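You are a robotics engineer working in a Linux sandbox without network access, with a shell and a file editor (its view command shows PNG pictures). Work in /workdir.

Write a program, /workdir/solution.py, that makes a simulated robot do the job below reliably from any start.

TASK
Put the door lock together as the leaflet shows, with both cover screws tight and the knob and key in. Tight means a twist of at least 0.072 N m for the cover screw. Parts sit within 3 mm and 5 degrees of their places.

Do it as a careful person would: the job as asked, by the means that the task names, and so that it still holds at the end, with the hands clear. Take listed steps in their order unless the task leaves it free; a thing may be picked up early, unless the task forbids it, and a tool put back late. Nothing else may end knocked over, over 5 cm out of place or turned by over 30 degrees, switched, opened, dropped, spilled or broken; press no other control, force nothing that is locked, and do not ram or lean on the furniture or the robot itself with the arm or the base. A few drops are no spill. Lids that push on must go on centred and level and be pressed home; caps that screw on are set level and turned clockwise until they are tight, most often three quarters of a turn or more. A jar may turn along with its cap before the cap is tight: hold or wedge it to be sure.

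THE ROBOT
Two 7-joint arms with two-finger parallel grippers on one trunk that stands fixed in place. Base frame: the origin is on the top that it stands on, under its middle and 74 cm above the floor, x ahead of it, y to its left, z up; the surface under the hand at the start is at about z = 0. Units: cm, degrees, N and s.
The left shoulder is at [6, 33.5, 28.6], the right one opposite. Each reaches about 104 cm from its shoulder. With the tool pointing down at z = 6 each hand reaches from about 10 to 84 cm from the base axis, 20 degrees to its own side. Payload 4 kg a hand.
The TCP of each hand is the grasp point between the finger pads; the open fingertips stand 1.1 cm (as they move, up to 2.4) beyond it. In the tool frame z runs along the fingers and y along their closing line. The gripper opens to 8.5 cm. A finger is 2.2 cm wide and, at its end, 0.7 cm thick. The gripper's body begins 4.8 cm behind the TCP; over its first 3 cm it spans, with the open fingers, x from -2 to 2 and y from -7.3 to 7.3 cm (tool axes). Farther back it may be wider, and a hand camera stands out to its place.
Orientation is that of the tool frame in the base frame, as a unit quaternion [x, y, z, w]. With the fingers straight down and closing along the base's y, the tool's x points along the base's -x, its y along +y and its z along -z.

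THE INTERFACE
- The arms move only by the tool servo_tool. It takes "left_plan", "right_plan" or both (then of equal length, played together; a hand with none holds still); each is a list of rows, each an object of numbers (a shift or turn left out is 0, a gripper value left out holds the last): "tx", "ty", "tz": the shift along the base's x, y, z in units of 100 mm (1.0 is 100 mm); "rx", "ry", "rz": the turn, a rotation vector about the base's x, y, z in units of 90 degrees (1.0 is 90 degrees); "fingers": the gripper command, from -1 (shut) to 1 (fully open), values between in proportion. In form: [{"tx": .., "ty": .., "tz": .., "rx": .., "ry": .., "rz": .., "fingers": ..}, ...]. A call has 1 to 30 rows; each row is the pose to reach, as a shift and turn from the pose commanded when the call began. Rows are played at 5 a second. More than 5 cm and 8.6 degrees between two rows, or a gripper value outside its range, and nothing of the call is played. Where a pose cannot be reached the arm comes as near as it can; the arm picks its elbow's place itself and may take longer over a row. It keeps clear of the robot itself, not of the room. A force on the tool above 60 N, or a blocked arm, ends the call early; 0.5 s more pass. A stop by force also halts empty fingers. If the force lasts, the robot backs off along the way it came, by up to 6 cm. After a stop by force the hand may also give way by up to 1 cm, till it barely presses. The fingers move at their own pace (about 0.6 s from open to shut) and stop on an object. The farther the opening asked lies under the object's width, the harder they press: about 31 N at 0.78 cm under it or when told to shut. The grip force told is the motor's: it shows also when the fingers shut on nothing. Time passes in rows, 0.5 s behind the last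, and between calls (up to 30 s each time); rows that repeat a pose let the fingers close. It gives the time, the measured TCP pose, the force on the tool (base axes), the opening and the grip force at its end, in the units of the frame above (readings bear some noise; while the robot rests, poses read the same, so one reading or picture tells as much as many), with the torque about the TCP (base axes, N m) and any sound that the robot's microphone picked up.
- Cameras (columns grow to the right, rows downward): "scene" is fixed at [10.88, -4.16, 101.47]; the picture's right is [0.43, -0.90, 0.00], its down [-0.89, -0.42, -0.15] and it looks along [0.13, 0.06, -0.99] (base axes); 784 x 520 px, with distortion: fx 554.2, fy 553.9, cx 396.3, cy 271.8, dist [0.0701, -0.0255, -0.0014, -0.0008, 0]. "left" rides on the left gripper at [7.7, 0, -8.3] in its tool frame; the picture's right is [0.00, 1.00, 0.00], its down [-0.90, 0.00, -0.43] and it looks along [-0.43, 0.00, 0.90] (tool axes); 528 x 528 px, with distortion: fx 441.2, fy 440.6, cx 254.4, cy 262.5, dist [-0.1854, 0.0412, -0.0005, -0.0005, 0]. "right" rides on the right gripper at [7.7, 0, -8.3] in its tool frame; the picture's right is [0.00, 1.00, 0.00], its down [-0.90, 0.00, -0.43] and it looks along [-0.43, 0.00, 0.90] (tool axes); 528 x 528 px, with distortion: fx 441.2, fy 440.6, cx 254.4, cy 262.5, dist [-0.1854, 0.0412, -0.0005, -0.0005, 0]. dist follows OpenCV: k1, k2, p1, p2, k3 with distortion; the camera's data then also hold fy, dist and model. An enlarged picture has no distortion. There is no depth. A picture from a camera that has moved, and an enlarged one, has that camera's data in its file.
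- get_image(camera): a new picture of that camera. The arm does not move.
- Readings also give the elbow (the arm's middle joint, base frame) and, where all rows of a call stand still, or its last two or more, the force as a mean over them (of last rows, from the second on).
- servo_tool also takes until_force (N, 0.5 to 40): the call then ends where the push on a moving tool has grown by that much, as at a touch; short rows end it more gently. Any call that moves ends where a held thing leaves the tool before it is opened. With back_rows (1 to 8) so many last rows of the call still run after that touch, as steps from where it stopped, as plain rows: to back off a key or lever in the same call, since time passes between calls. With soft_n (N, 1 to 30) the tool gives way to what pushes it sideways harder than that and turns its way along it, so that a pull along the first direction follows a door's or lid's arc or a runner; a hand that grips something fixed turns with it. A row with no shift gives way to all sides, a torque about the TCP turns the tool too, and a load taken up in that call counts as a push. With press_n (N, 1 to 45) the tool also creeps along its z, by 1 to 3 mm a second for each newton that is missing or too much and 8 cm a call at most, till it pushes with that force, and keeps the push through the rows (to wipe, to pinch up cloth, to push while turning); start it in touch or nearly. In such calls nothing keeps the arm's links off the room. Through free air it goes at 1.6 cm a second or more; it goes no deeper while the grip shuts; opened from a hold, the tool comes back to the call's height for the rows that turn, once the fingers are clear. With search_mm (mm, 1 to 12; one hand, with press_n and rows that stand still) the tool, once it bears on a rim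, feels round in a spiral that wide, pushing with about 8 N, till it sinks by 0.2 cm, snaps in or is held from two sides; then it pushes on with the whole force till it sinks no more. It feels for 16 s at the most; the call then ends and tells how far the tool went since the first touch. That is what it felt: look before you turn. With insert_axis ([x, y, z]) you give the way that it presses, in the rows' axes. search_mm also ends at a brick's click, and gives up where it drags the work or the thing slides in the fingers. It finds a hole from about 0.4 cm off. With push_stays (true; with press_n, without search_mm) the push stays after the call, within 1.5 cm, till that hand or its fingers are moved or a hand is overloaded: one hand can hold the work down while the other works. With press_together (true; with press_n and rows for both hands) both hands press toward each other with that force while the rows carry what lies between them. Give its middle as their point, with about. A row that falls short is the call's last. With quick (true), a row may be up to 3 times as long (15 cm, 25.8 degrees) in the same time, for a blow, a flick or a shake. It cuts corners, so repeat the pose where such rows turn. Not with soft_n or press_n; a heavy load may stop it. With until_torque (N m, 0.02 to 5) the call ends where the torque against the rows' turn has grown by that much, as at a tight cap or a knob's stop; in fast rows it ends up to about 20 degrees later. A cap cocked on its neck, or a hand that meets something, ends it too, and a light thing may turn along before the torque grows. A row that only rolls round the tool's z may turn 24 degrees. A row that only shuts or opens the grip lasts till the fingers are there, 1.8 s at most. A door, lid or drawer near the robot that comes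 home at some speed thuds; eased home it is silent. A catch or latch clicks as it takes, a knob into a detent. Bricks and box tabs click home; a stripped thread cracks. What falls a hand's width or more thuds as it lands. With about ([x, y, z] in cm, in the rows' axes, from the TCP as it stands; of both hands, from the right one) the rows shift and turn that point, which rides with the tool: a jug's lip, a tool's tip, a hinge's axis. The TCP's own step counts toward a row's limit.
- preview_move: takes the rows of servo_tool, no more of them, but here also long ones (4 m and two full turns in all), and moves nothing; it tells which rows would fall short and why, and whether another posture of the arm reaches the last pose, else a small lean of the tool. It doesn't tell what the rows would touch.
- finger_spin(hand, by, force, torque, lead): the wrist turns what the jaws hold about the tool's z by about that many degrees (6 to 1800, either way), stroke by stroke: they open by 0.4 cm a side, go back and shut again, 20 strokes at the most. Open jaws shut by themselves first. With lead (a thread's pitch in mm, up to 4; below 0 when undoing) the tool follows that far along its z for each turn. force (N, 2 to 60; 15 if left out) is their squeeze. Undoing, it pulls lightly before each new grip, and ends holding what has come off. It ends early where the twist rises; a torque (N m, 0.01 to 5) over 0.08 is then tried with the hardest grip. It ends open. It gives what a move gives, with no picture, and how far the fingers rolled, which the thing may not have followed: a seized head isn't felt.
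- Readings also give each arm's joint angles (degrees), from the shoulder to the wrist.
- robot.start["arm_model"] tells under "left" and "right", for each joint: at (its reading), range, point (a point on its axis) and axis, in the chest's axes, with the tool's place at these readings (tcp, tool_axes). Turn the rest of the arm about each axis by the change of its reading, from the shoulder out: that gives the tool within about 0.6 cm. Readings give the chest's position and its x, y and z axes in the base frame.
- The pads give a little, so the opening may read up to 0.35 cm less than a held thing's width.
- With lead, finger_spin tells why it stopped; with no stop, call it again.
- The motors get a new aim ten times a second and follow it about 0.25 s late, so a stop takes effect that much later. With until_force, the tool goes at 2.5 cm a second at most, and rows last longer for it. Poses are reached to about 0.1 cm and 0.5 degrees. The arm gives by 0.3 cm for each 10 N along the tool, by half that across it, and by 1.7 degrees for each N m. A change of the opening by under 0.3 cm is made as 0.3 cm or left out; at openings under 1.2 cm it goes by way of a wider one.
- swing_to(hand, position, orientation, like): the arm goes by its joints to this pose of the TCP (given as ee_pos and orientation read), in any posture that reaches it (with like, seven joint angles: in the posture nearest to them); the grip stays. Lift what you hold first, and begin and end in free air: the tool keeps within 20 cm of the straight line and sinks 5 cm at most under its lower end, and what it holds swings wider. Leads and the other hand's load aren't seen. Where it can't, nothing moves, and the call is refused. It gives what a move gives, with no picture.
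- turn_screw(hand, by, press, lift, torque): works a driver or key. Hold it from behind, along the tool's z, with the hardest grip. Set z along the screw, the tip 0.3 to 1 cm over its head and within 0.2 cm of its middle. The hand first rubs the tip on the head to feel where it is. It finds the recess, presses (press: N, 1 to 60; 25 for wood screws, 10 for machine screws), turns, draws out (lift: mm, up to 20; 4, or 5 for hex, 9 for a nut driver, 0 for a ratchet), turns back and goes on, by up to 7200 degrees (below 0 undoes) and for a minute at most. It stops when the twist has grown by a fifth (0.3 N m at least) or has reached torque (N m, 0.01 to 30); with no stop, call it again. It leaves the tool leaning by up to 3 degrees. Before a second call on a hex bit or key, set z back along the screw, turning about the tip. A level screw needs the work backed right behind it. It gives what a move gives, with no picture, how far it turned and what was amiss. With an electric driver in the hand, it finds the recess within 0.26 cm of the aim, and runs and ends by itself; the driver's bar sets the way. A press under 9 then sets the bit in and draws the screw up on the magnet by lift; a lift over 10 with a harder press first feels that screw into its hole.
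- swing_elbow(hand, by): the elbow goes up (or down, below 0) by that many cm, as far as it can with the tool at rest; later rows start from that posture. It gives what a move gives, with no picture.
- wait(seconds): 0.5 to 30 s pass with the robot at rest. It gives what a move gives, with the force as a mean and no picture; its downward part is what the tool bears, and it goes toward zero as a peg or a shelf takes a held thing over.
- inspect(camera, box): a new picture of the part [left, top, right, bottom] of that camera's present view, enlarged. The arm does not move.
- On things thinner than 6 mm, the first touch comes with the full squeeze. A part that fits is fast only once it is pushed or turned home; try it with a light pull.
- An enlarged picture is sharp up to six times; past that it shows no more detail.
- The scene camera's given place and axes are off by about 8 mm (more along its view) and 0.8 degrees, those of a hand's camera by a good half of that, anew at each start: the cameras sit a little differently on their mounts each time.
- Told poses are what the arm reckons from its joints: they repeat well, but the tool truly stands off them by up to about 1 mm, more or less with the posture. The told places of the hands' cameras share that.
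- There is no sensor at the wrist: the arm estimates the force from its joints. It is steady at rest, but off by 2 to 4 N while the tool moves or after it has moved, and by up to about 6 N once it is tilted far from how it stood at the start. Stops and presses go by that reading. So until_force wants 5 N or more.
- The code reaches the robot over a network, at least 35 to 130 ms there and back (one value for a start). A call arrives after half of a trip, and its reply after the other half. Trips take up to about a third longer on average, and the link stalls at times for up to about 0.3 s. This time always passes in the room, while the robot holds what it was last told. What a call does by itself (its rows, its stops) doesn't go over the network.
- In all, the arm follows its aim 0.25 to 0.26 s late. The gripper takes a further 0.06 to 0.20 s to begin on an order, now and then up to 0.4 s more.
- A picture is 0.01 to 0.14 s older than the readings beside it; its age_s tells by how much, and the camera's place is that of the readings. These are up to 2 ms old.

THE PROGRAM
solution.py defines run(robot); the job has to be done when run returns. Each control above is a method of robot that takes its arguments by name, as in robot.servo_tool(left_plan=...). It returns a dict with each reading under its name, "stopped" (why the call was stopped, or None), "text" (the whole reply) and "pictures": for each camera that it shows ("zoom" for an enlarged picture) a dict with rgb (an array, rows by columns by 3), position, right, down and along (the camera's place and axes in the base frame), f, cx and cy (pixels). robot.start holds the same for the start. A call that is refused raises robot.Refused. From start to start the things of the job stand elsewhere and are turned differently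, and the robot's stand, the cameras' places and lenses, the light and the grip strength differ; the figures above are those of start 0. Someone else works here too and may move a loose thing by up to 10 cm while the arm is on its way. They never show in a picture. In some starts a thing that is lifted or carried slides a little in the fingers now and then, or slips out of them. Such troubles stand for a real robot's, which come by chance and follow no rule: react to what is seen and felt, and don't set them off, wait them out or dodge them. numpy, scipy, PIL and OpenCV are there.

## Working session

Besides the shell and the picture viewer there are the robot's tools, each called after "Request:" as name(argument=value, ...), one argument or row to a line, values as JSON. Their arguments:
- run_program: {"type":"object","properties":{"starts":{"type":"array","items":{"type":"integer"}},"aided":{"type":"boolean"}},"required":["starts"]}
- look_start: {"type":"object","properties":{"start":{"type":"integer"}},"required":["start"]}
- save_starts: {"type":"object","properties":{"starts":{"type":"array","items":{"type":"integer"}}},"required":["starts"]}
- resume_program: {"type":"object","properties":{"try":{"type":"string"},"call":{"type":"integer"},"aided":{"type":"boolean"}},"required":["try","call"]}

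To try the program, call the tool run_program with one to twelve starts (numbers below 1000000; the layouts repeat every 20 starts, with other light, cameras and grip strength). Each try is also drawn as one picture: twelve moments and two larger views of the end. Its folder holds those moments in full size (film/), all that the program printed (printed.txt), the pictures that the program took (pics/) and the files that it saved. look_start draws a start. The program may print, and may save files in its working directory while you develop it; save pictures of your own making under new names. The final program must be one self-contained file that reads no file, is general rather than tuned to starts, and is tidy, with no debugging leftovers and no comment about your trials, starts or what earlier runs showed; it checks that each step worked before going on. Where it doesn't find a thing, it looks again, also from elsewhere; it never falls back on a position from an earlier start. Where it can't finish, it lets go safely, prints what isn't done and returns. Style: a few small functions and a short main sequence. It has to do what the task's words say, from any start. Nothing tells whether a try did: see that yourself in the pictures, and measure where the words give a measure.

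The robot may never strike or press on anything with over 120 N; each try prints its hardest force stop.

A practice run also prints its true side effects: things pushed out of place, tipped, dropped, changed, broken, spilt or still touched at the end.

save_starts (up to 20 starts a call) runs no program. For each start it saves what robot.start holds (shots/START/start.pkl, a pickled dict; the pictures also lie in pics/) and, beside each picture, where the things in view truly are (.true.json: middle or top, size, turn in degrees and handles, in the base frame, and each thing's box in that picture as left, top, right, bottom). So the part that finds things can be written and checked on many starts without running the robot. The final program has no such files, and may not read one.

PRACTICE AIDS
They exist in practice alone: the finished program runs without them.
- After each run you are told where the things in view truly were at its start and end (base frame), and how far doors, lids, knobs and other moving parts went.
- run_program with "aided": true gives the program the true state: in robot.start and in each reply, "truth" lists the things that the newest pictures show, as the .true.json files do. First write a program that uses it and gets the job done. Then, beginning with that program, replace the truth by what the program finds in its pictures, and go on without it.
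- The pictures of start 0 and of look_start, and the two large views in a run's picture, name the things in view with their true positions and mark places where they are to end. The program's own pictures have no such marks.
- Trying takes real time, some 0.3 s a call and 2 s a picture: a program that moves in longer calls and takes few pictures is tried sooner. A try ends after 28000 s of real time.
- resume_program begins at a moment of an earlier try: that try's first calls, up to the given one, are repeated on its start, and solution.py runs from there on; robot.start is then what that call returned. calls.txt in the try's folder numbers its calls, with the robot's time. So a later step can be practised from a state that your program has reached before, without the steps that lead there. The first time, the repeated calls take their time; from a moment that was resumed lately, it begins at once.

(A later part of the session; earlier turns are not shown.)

View /workdir/tmp/z133.png

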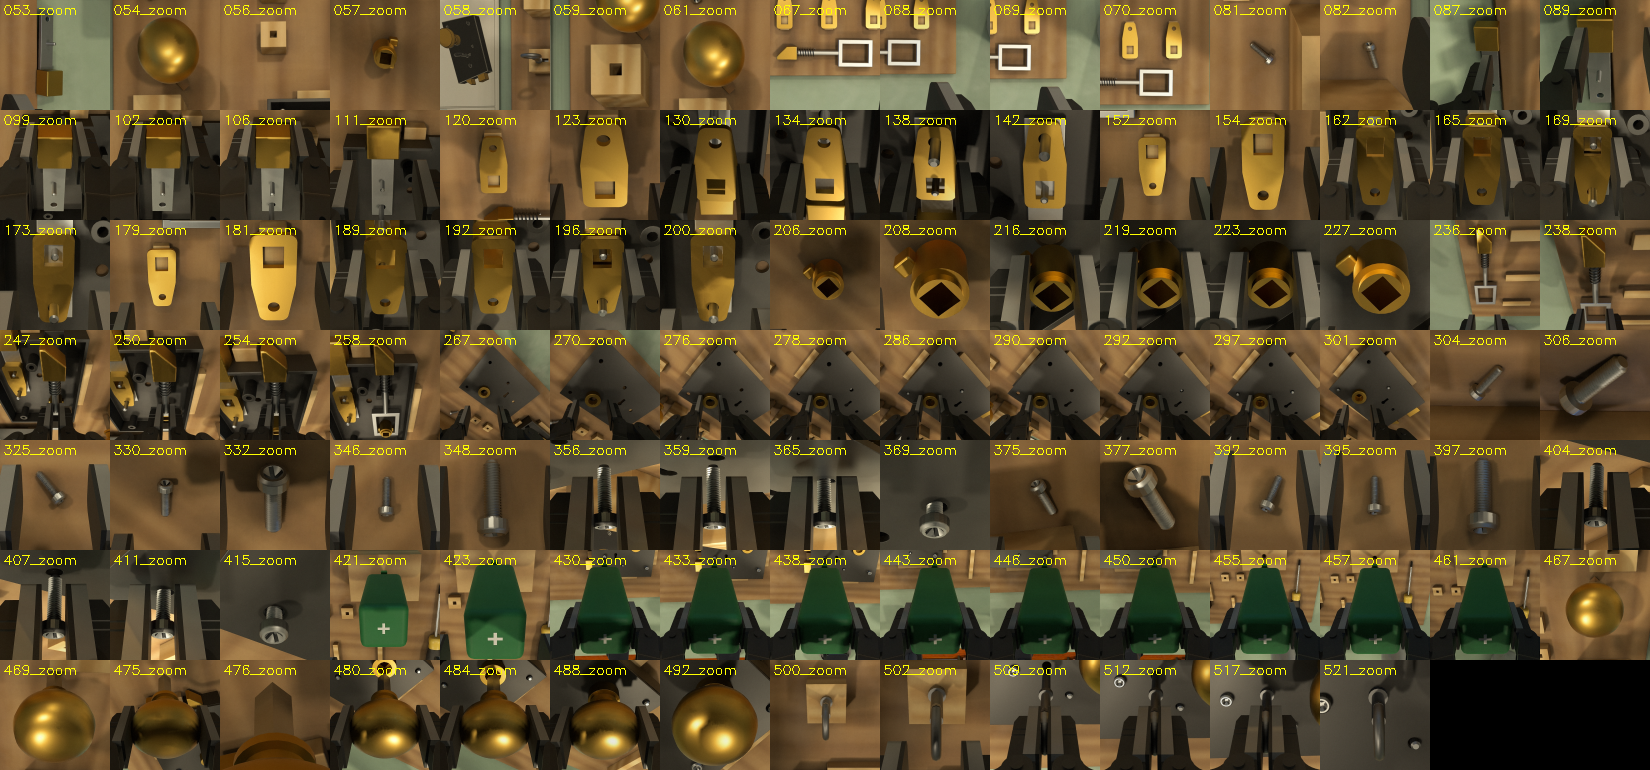

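View /workdir/tmp/z134.png

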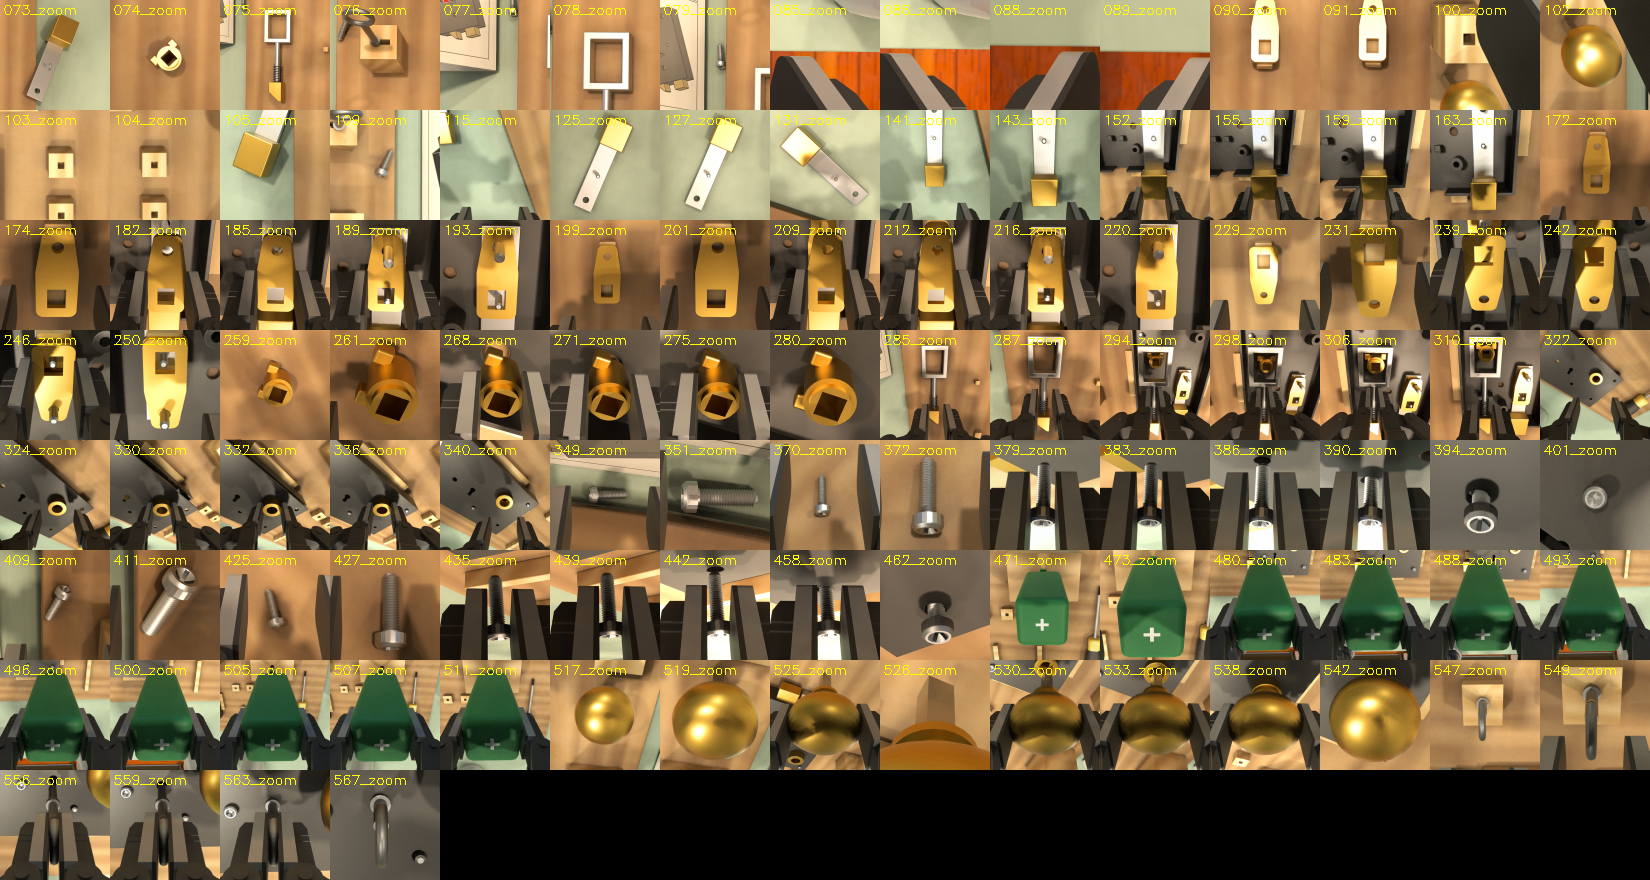

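View /workdir/tmp/z135.png

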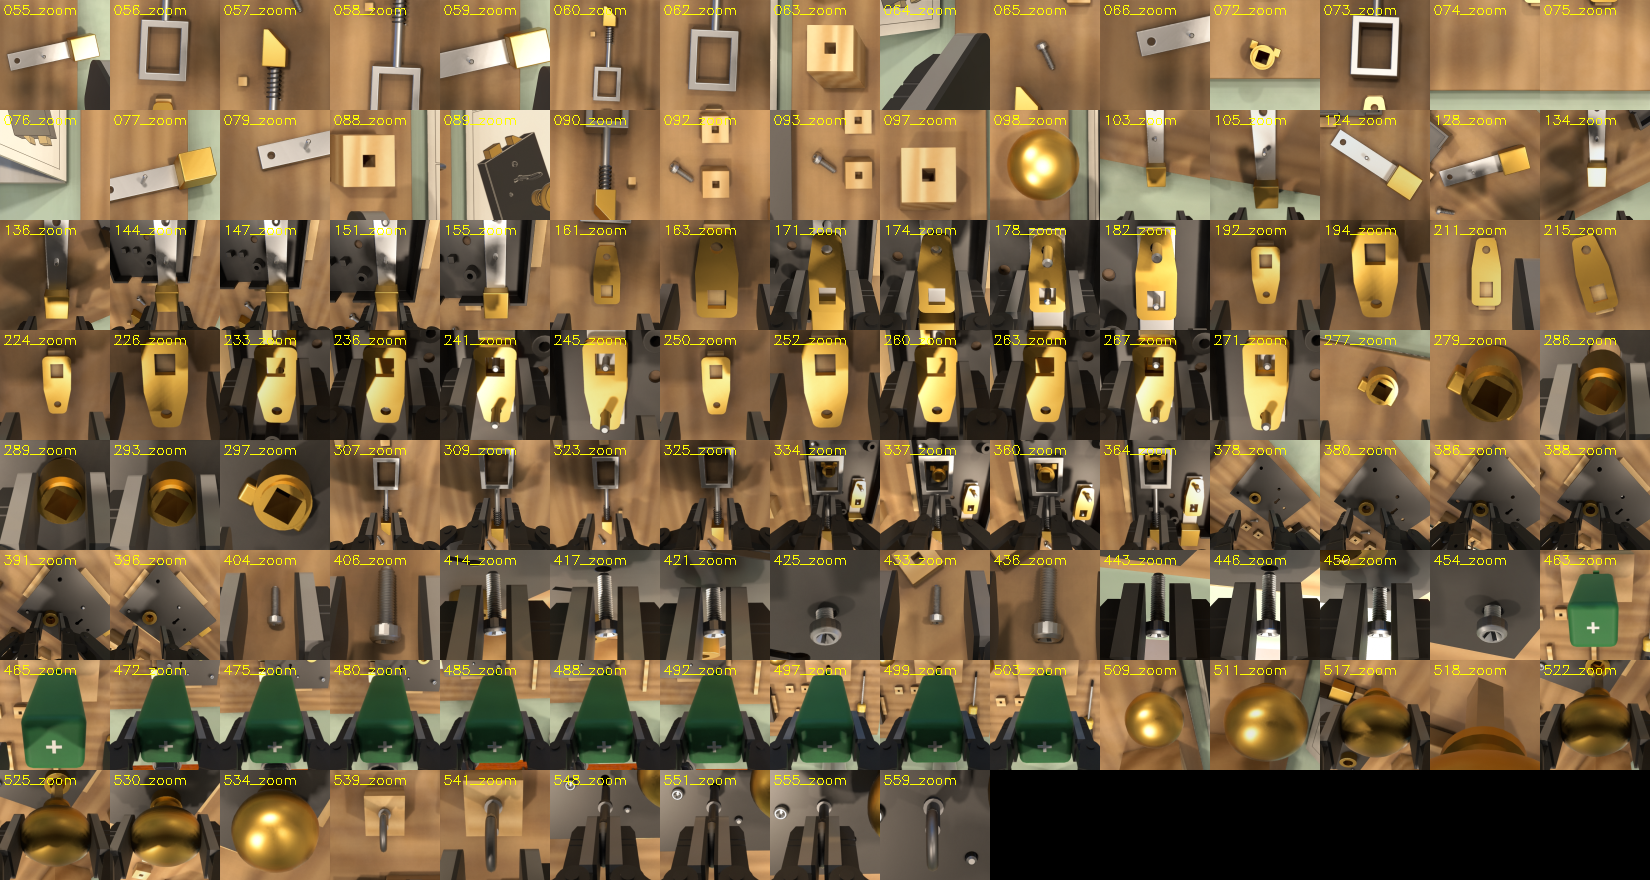

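View /workdir/tmp/z136.png

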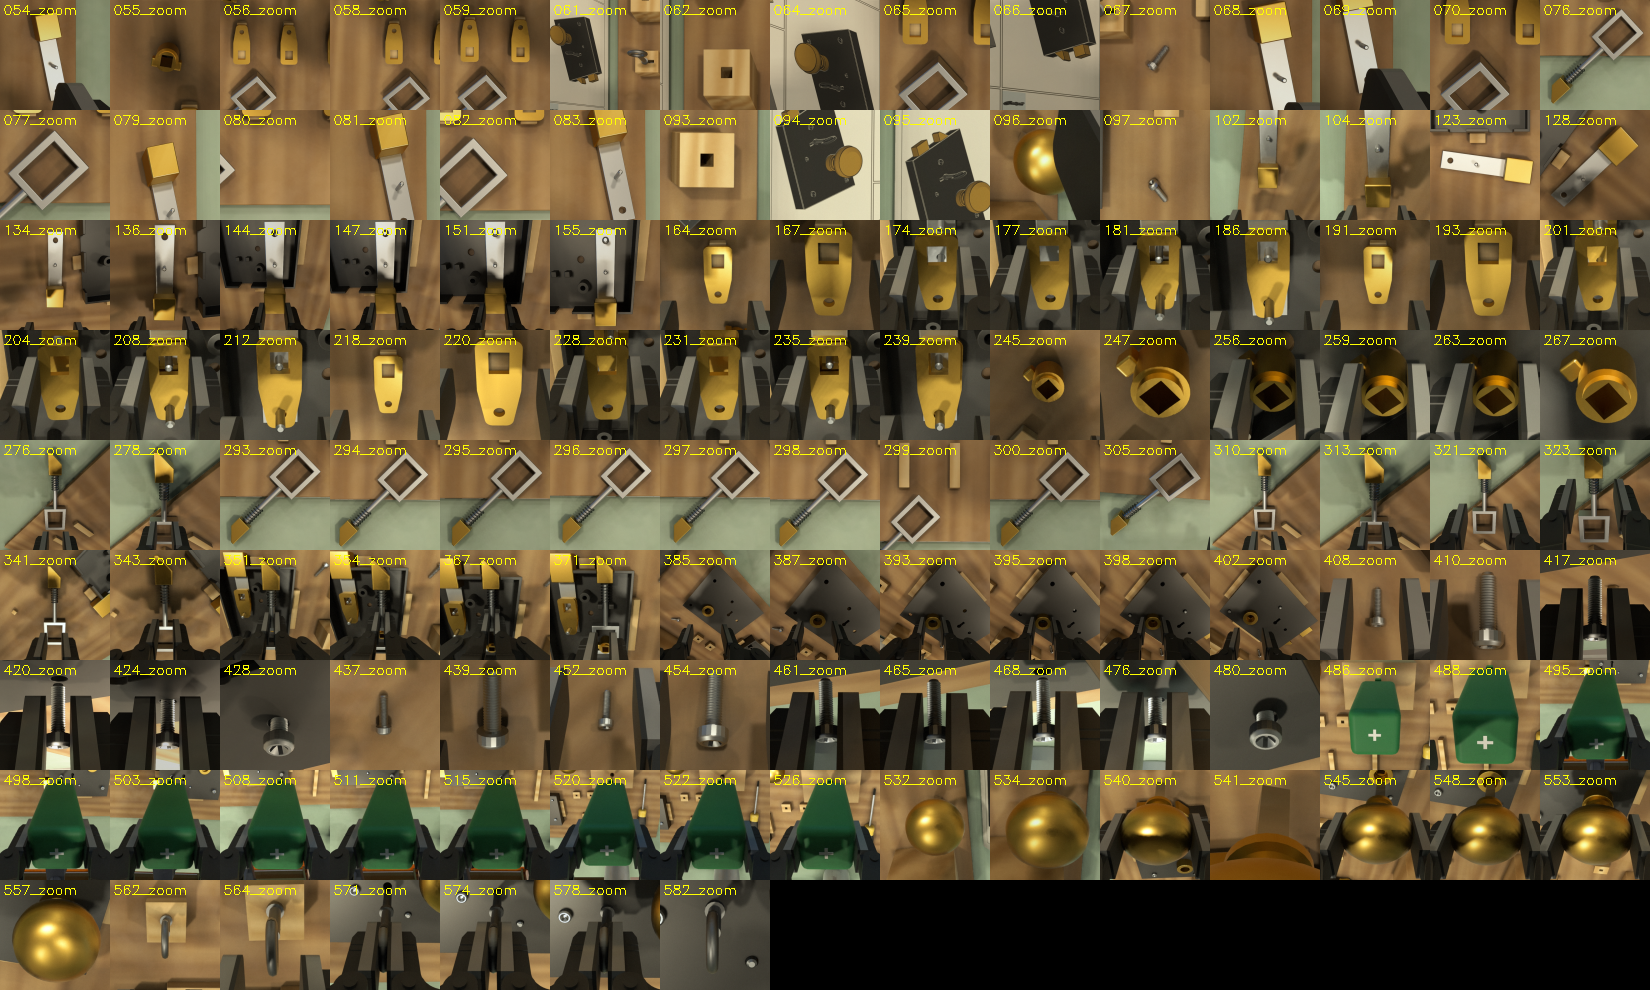

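View /workdir/tmp/z137.png

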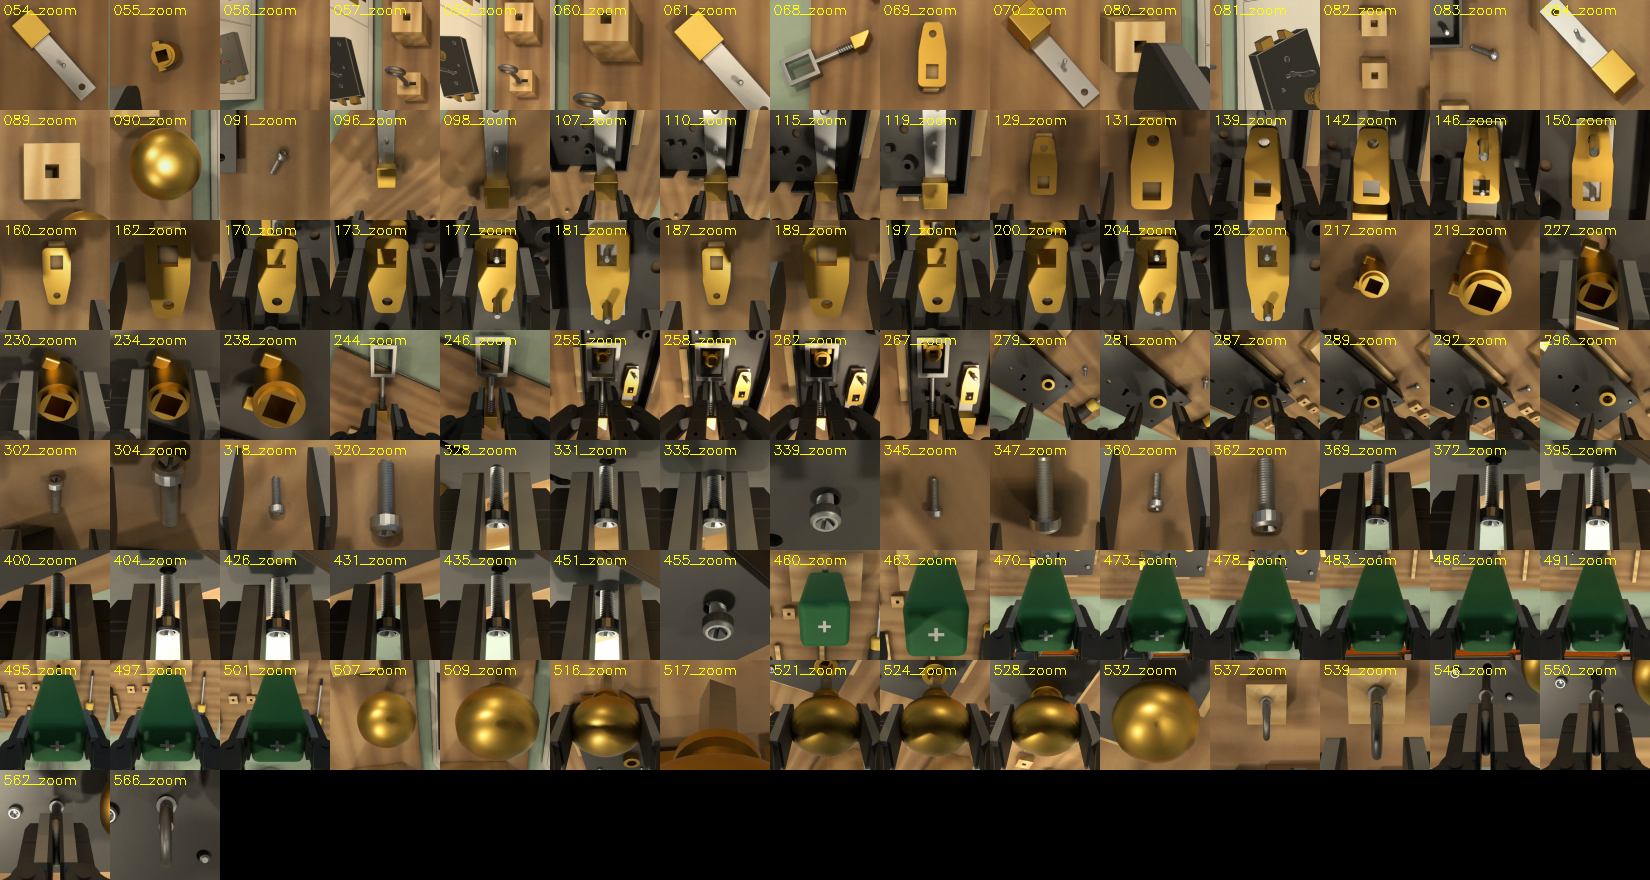

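View /workdir/tmp/z138.png

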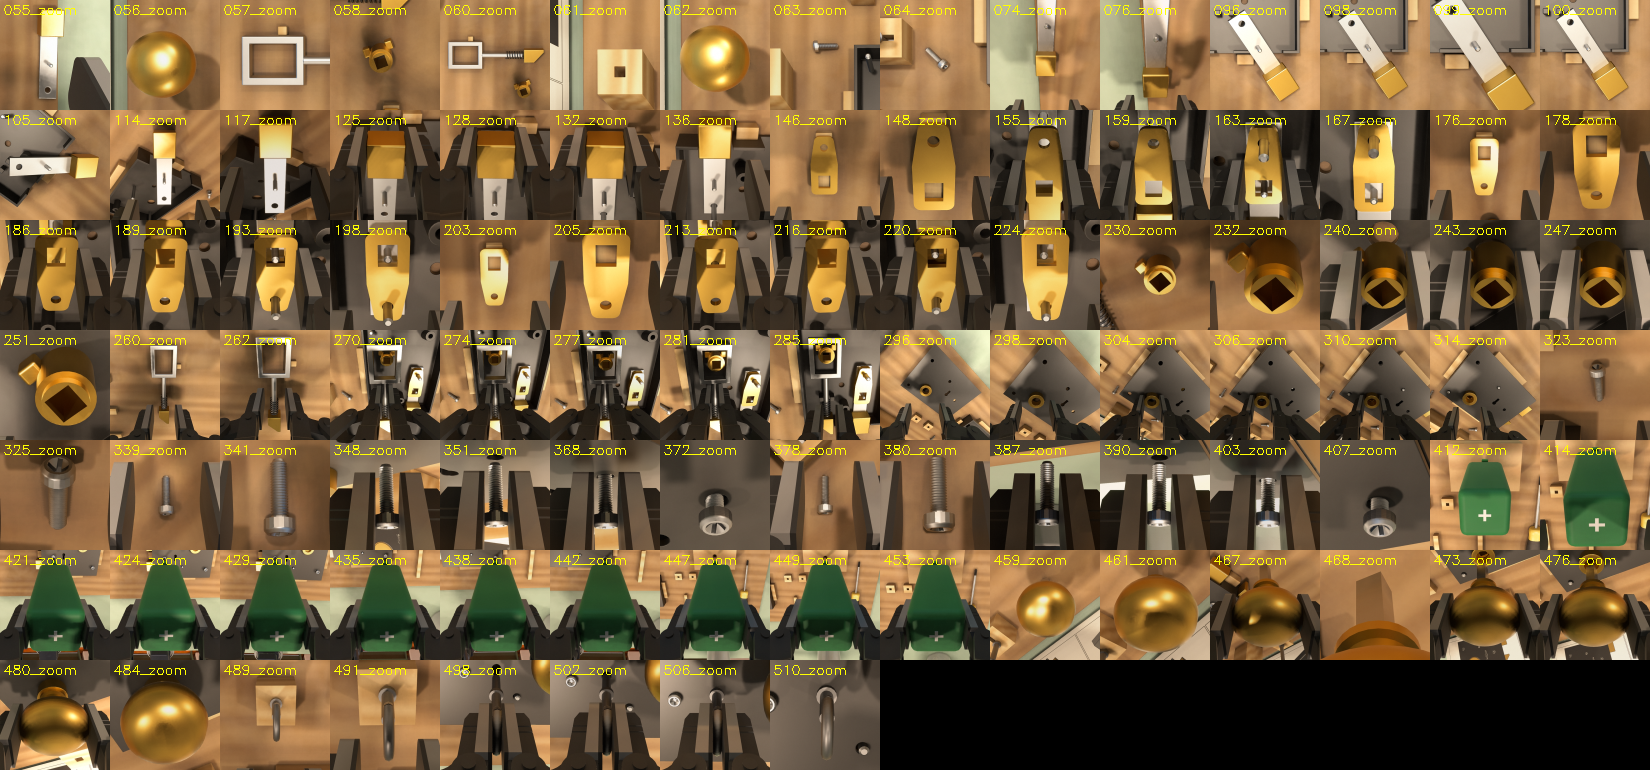

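View /workdir/tmp/z139.png

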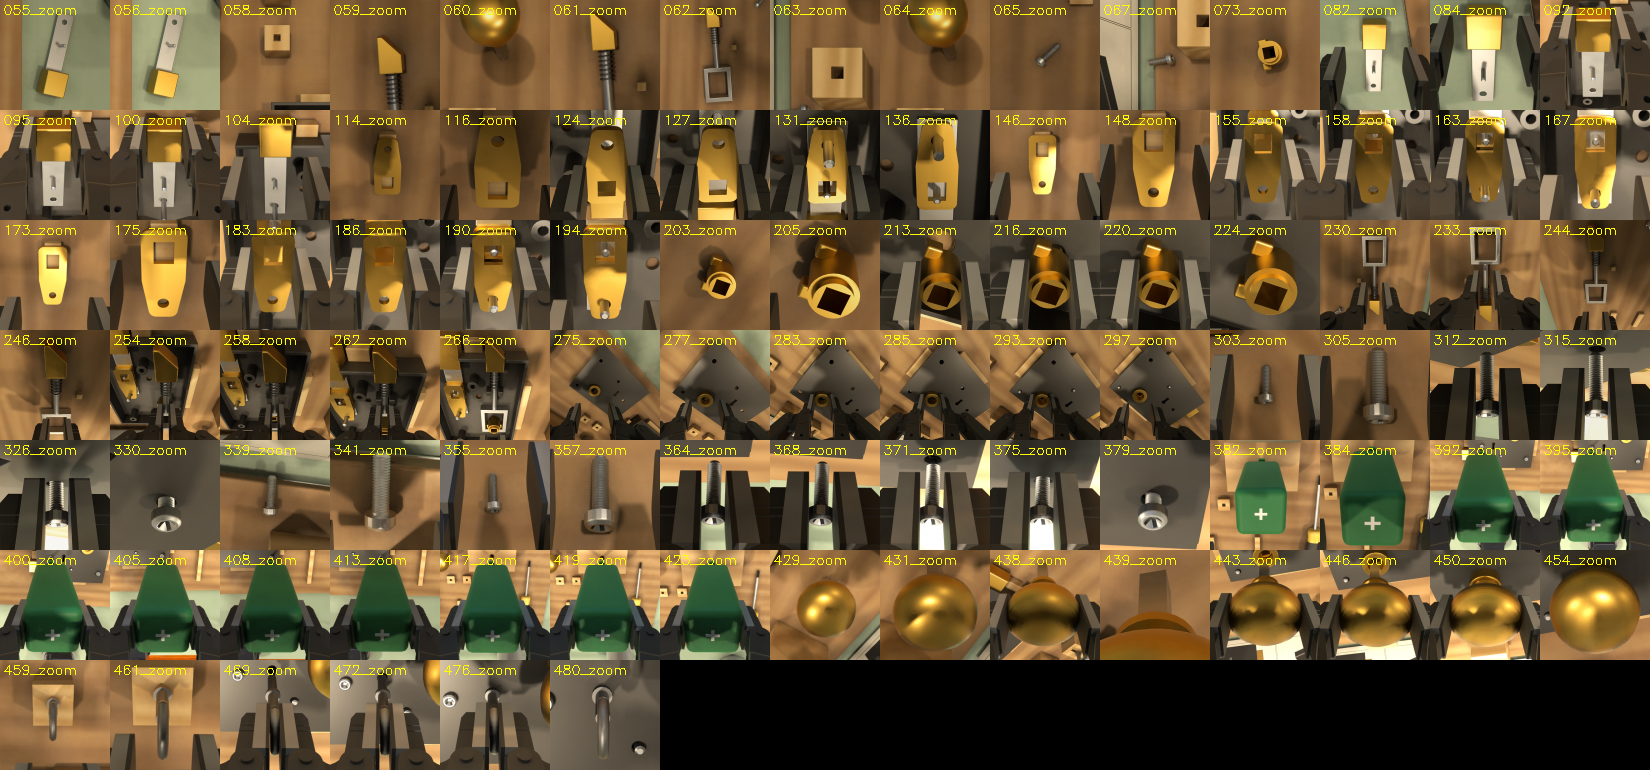

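View /workdir/tmp/z140.png

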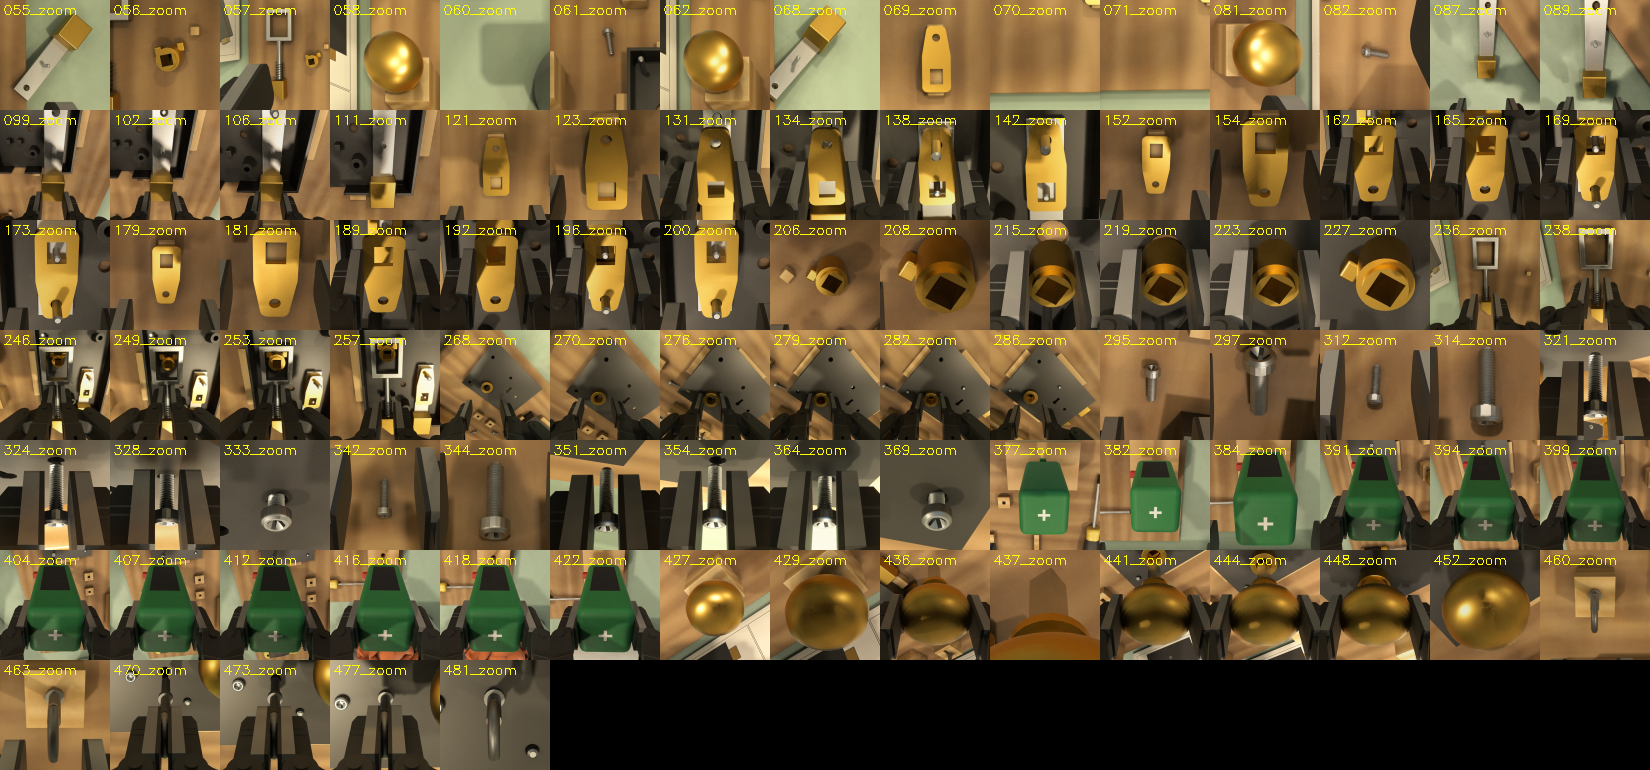

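View /workdir/tmp/z141.png

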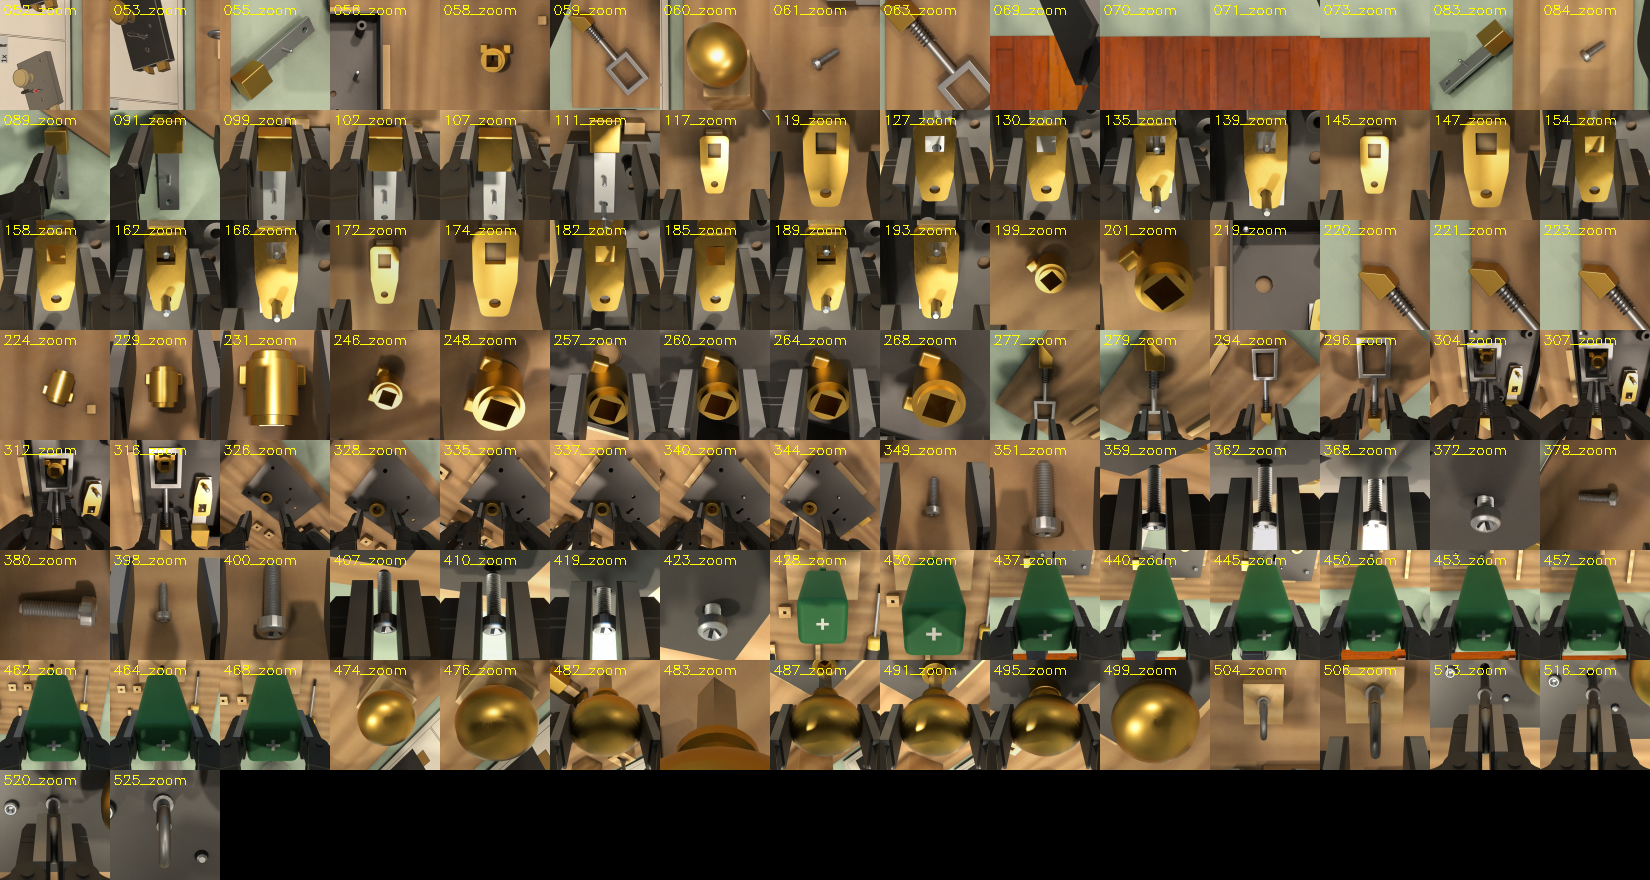

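View /workdir/tmp/z142.png

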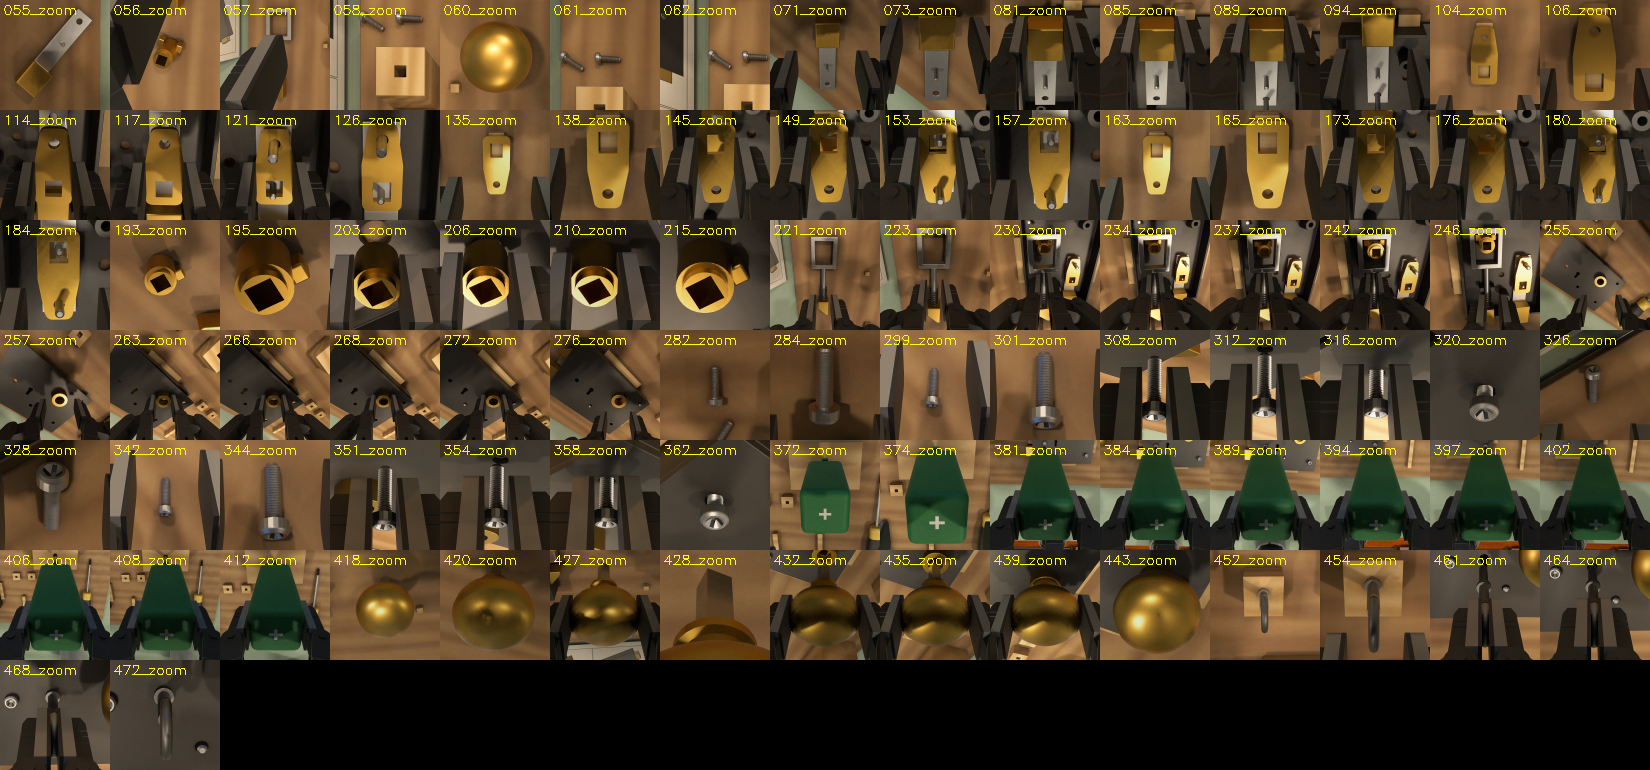

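View /workdir/tmp/z143.png

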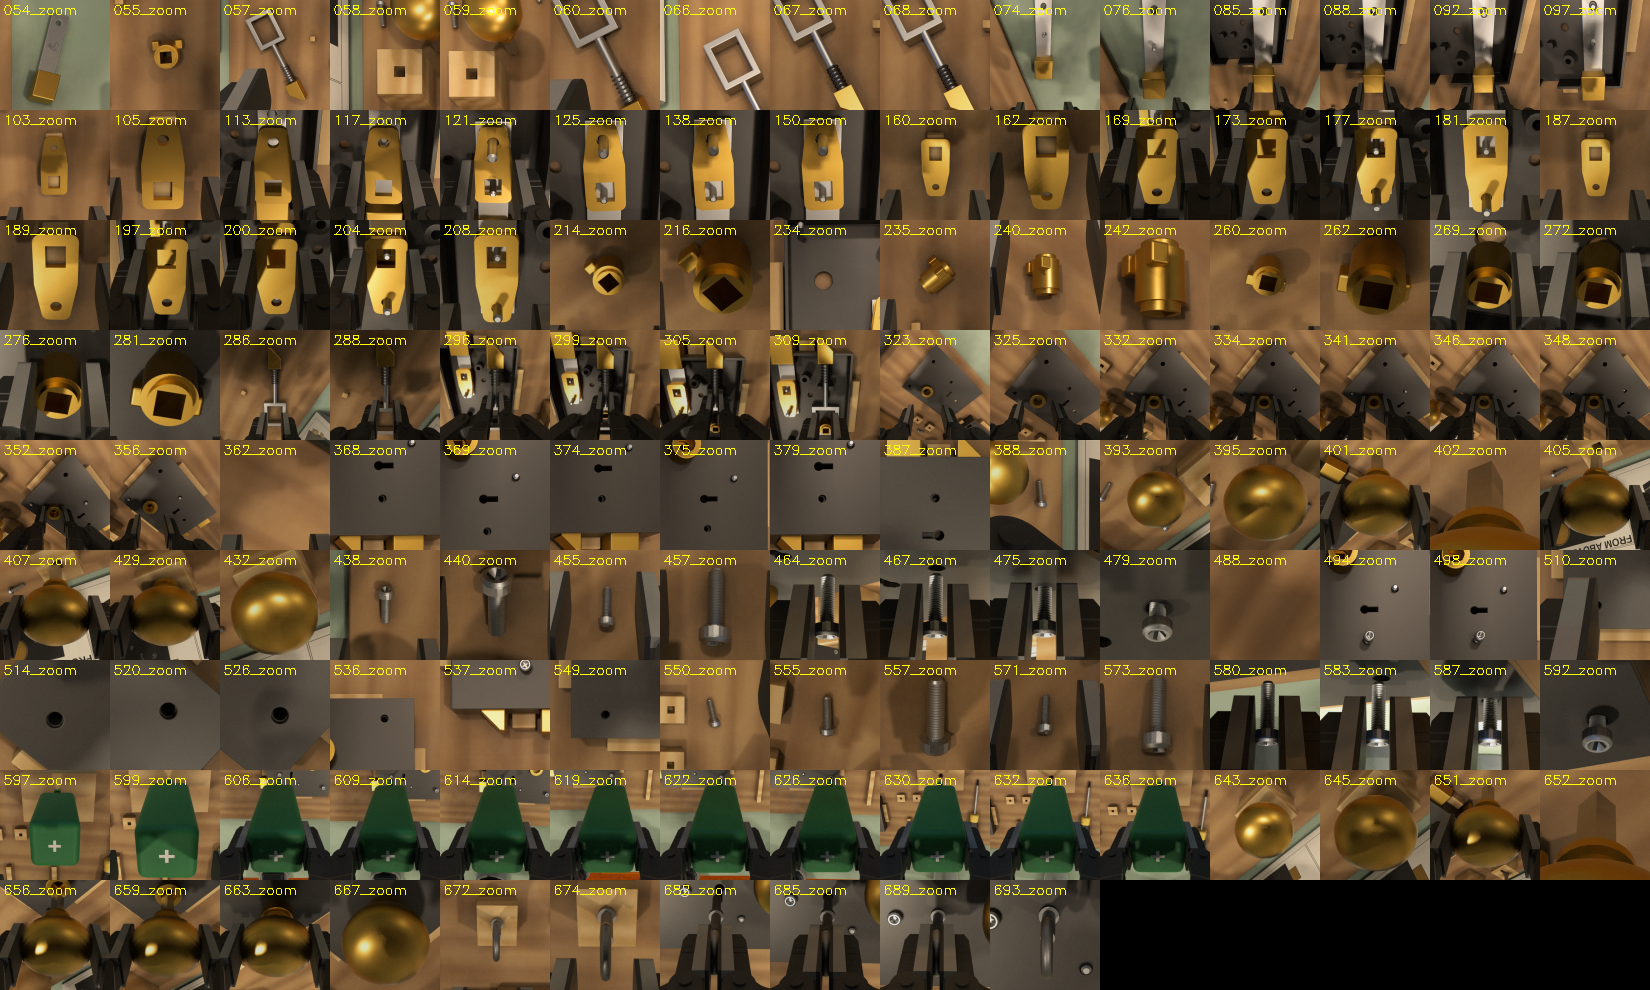

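```bash
cd /workdir && cmp solution.py runs/070_start143/solution.py && echo "solution.py is the tested build"; grep -n "print(\|open(\|truth\|pickle\|imread\|imwrite\|TODO" solution.py; grep -n "^import\|^from" solution.py; grep -n -i "#.*\(trial\|start [0-9]\|run [0-9]\|debug\)" solution.py; sed -n 1,14p solution.py
```

```text
solution.py is the tested build
2075:        print("The lock is put together.")
2077:        print(f"Stopped: {trouble}. Not done: {', '.join(name for name, _ in steps)}.")
1:import contextlib
2:import copy
3:import dataclasses
4:import functools
5:import itertools
6:import re
8:import cv2
9:import numpy as np
10:from scipy.ndimage import median_filter
11:from scipy.optimize import least_squares
12:from scipy.spatial import ConvexHull
13:from scipy.spatial.transform import Rotation
import contextlib
import copy
import dataclasses
import functools
import itertools
import re

import cv2
import numpy as np
from scipy.ndimage import median_filter
from scipy.optimize import least_squares
from scipy.spatial import ConvexHull
from scipy.spatial.transform import Rotation
```

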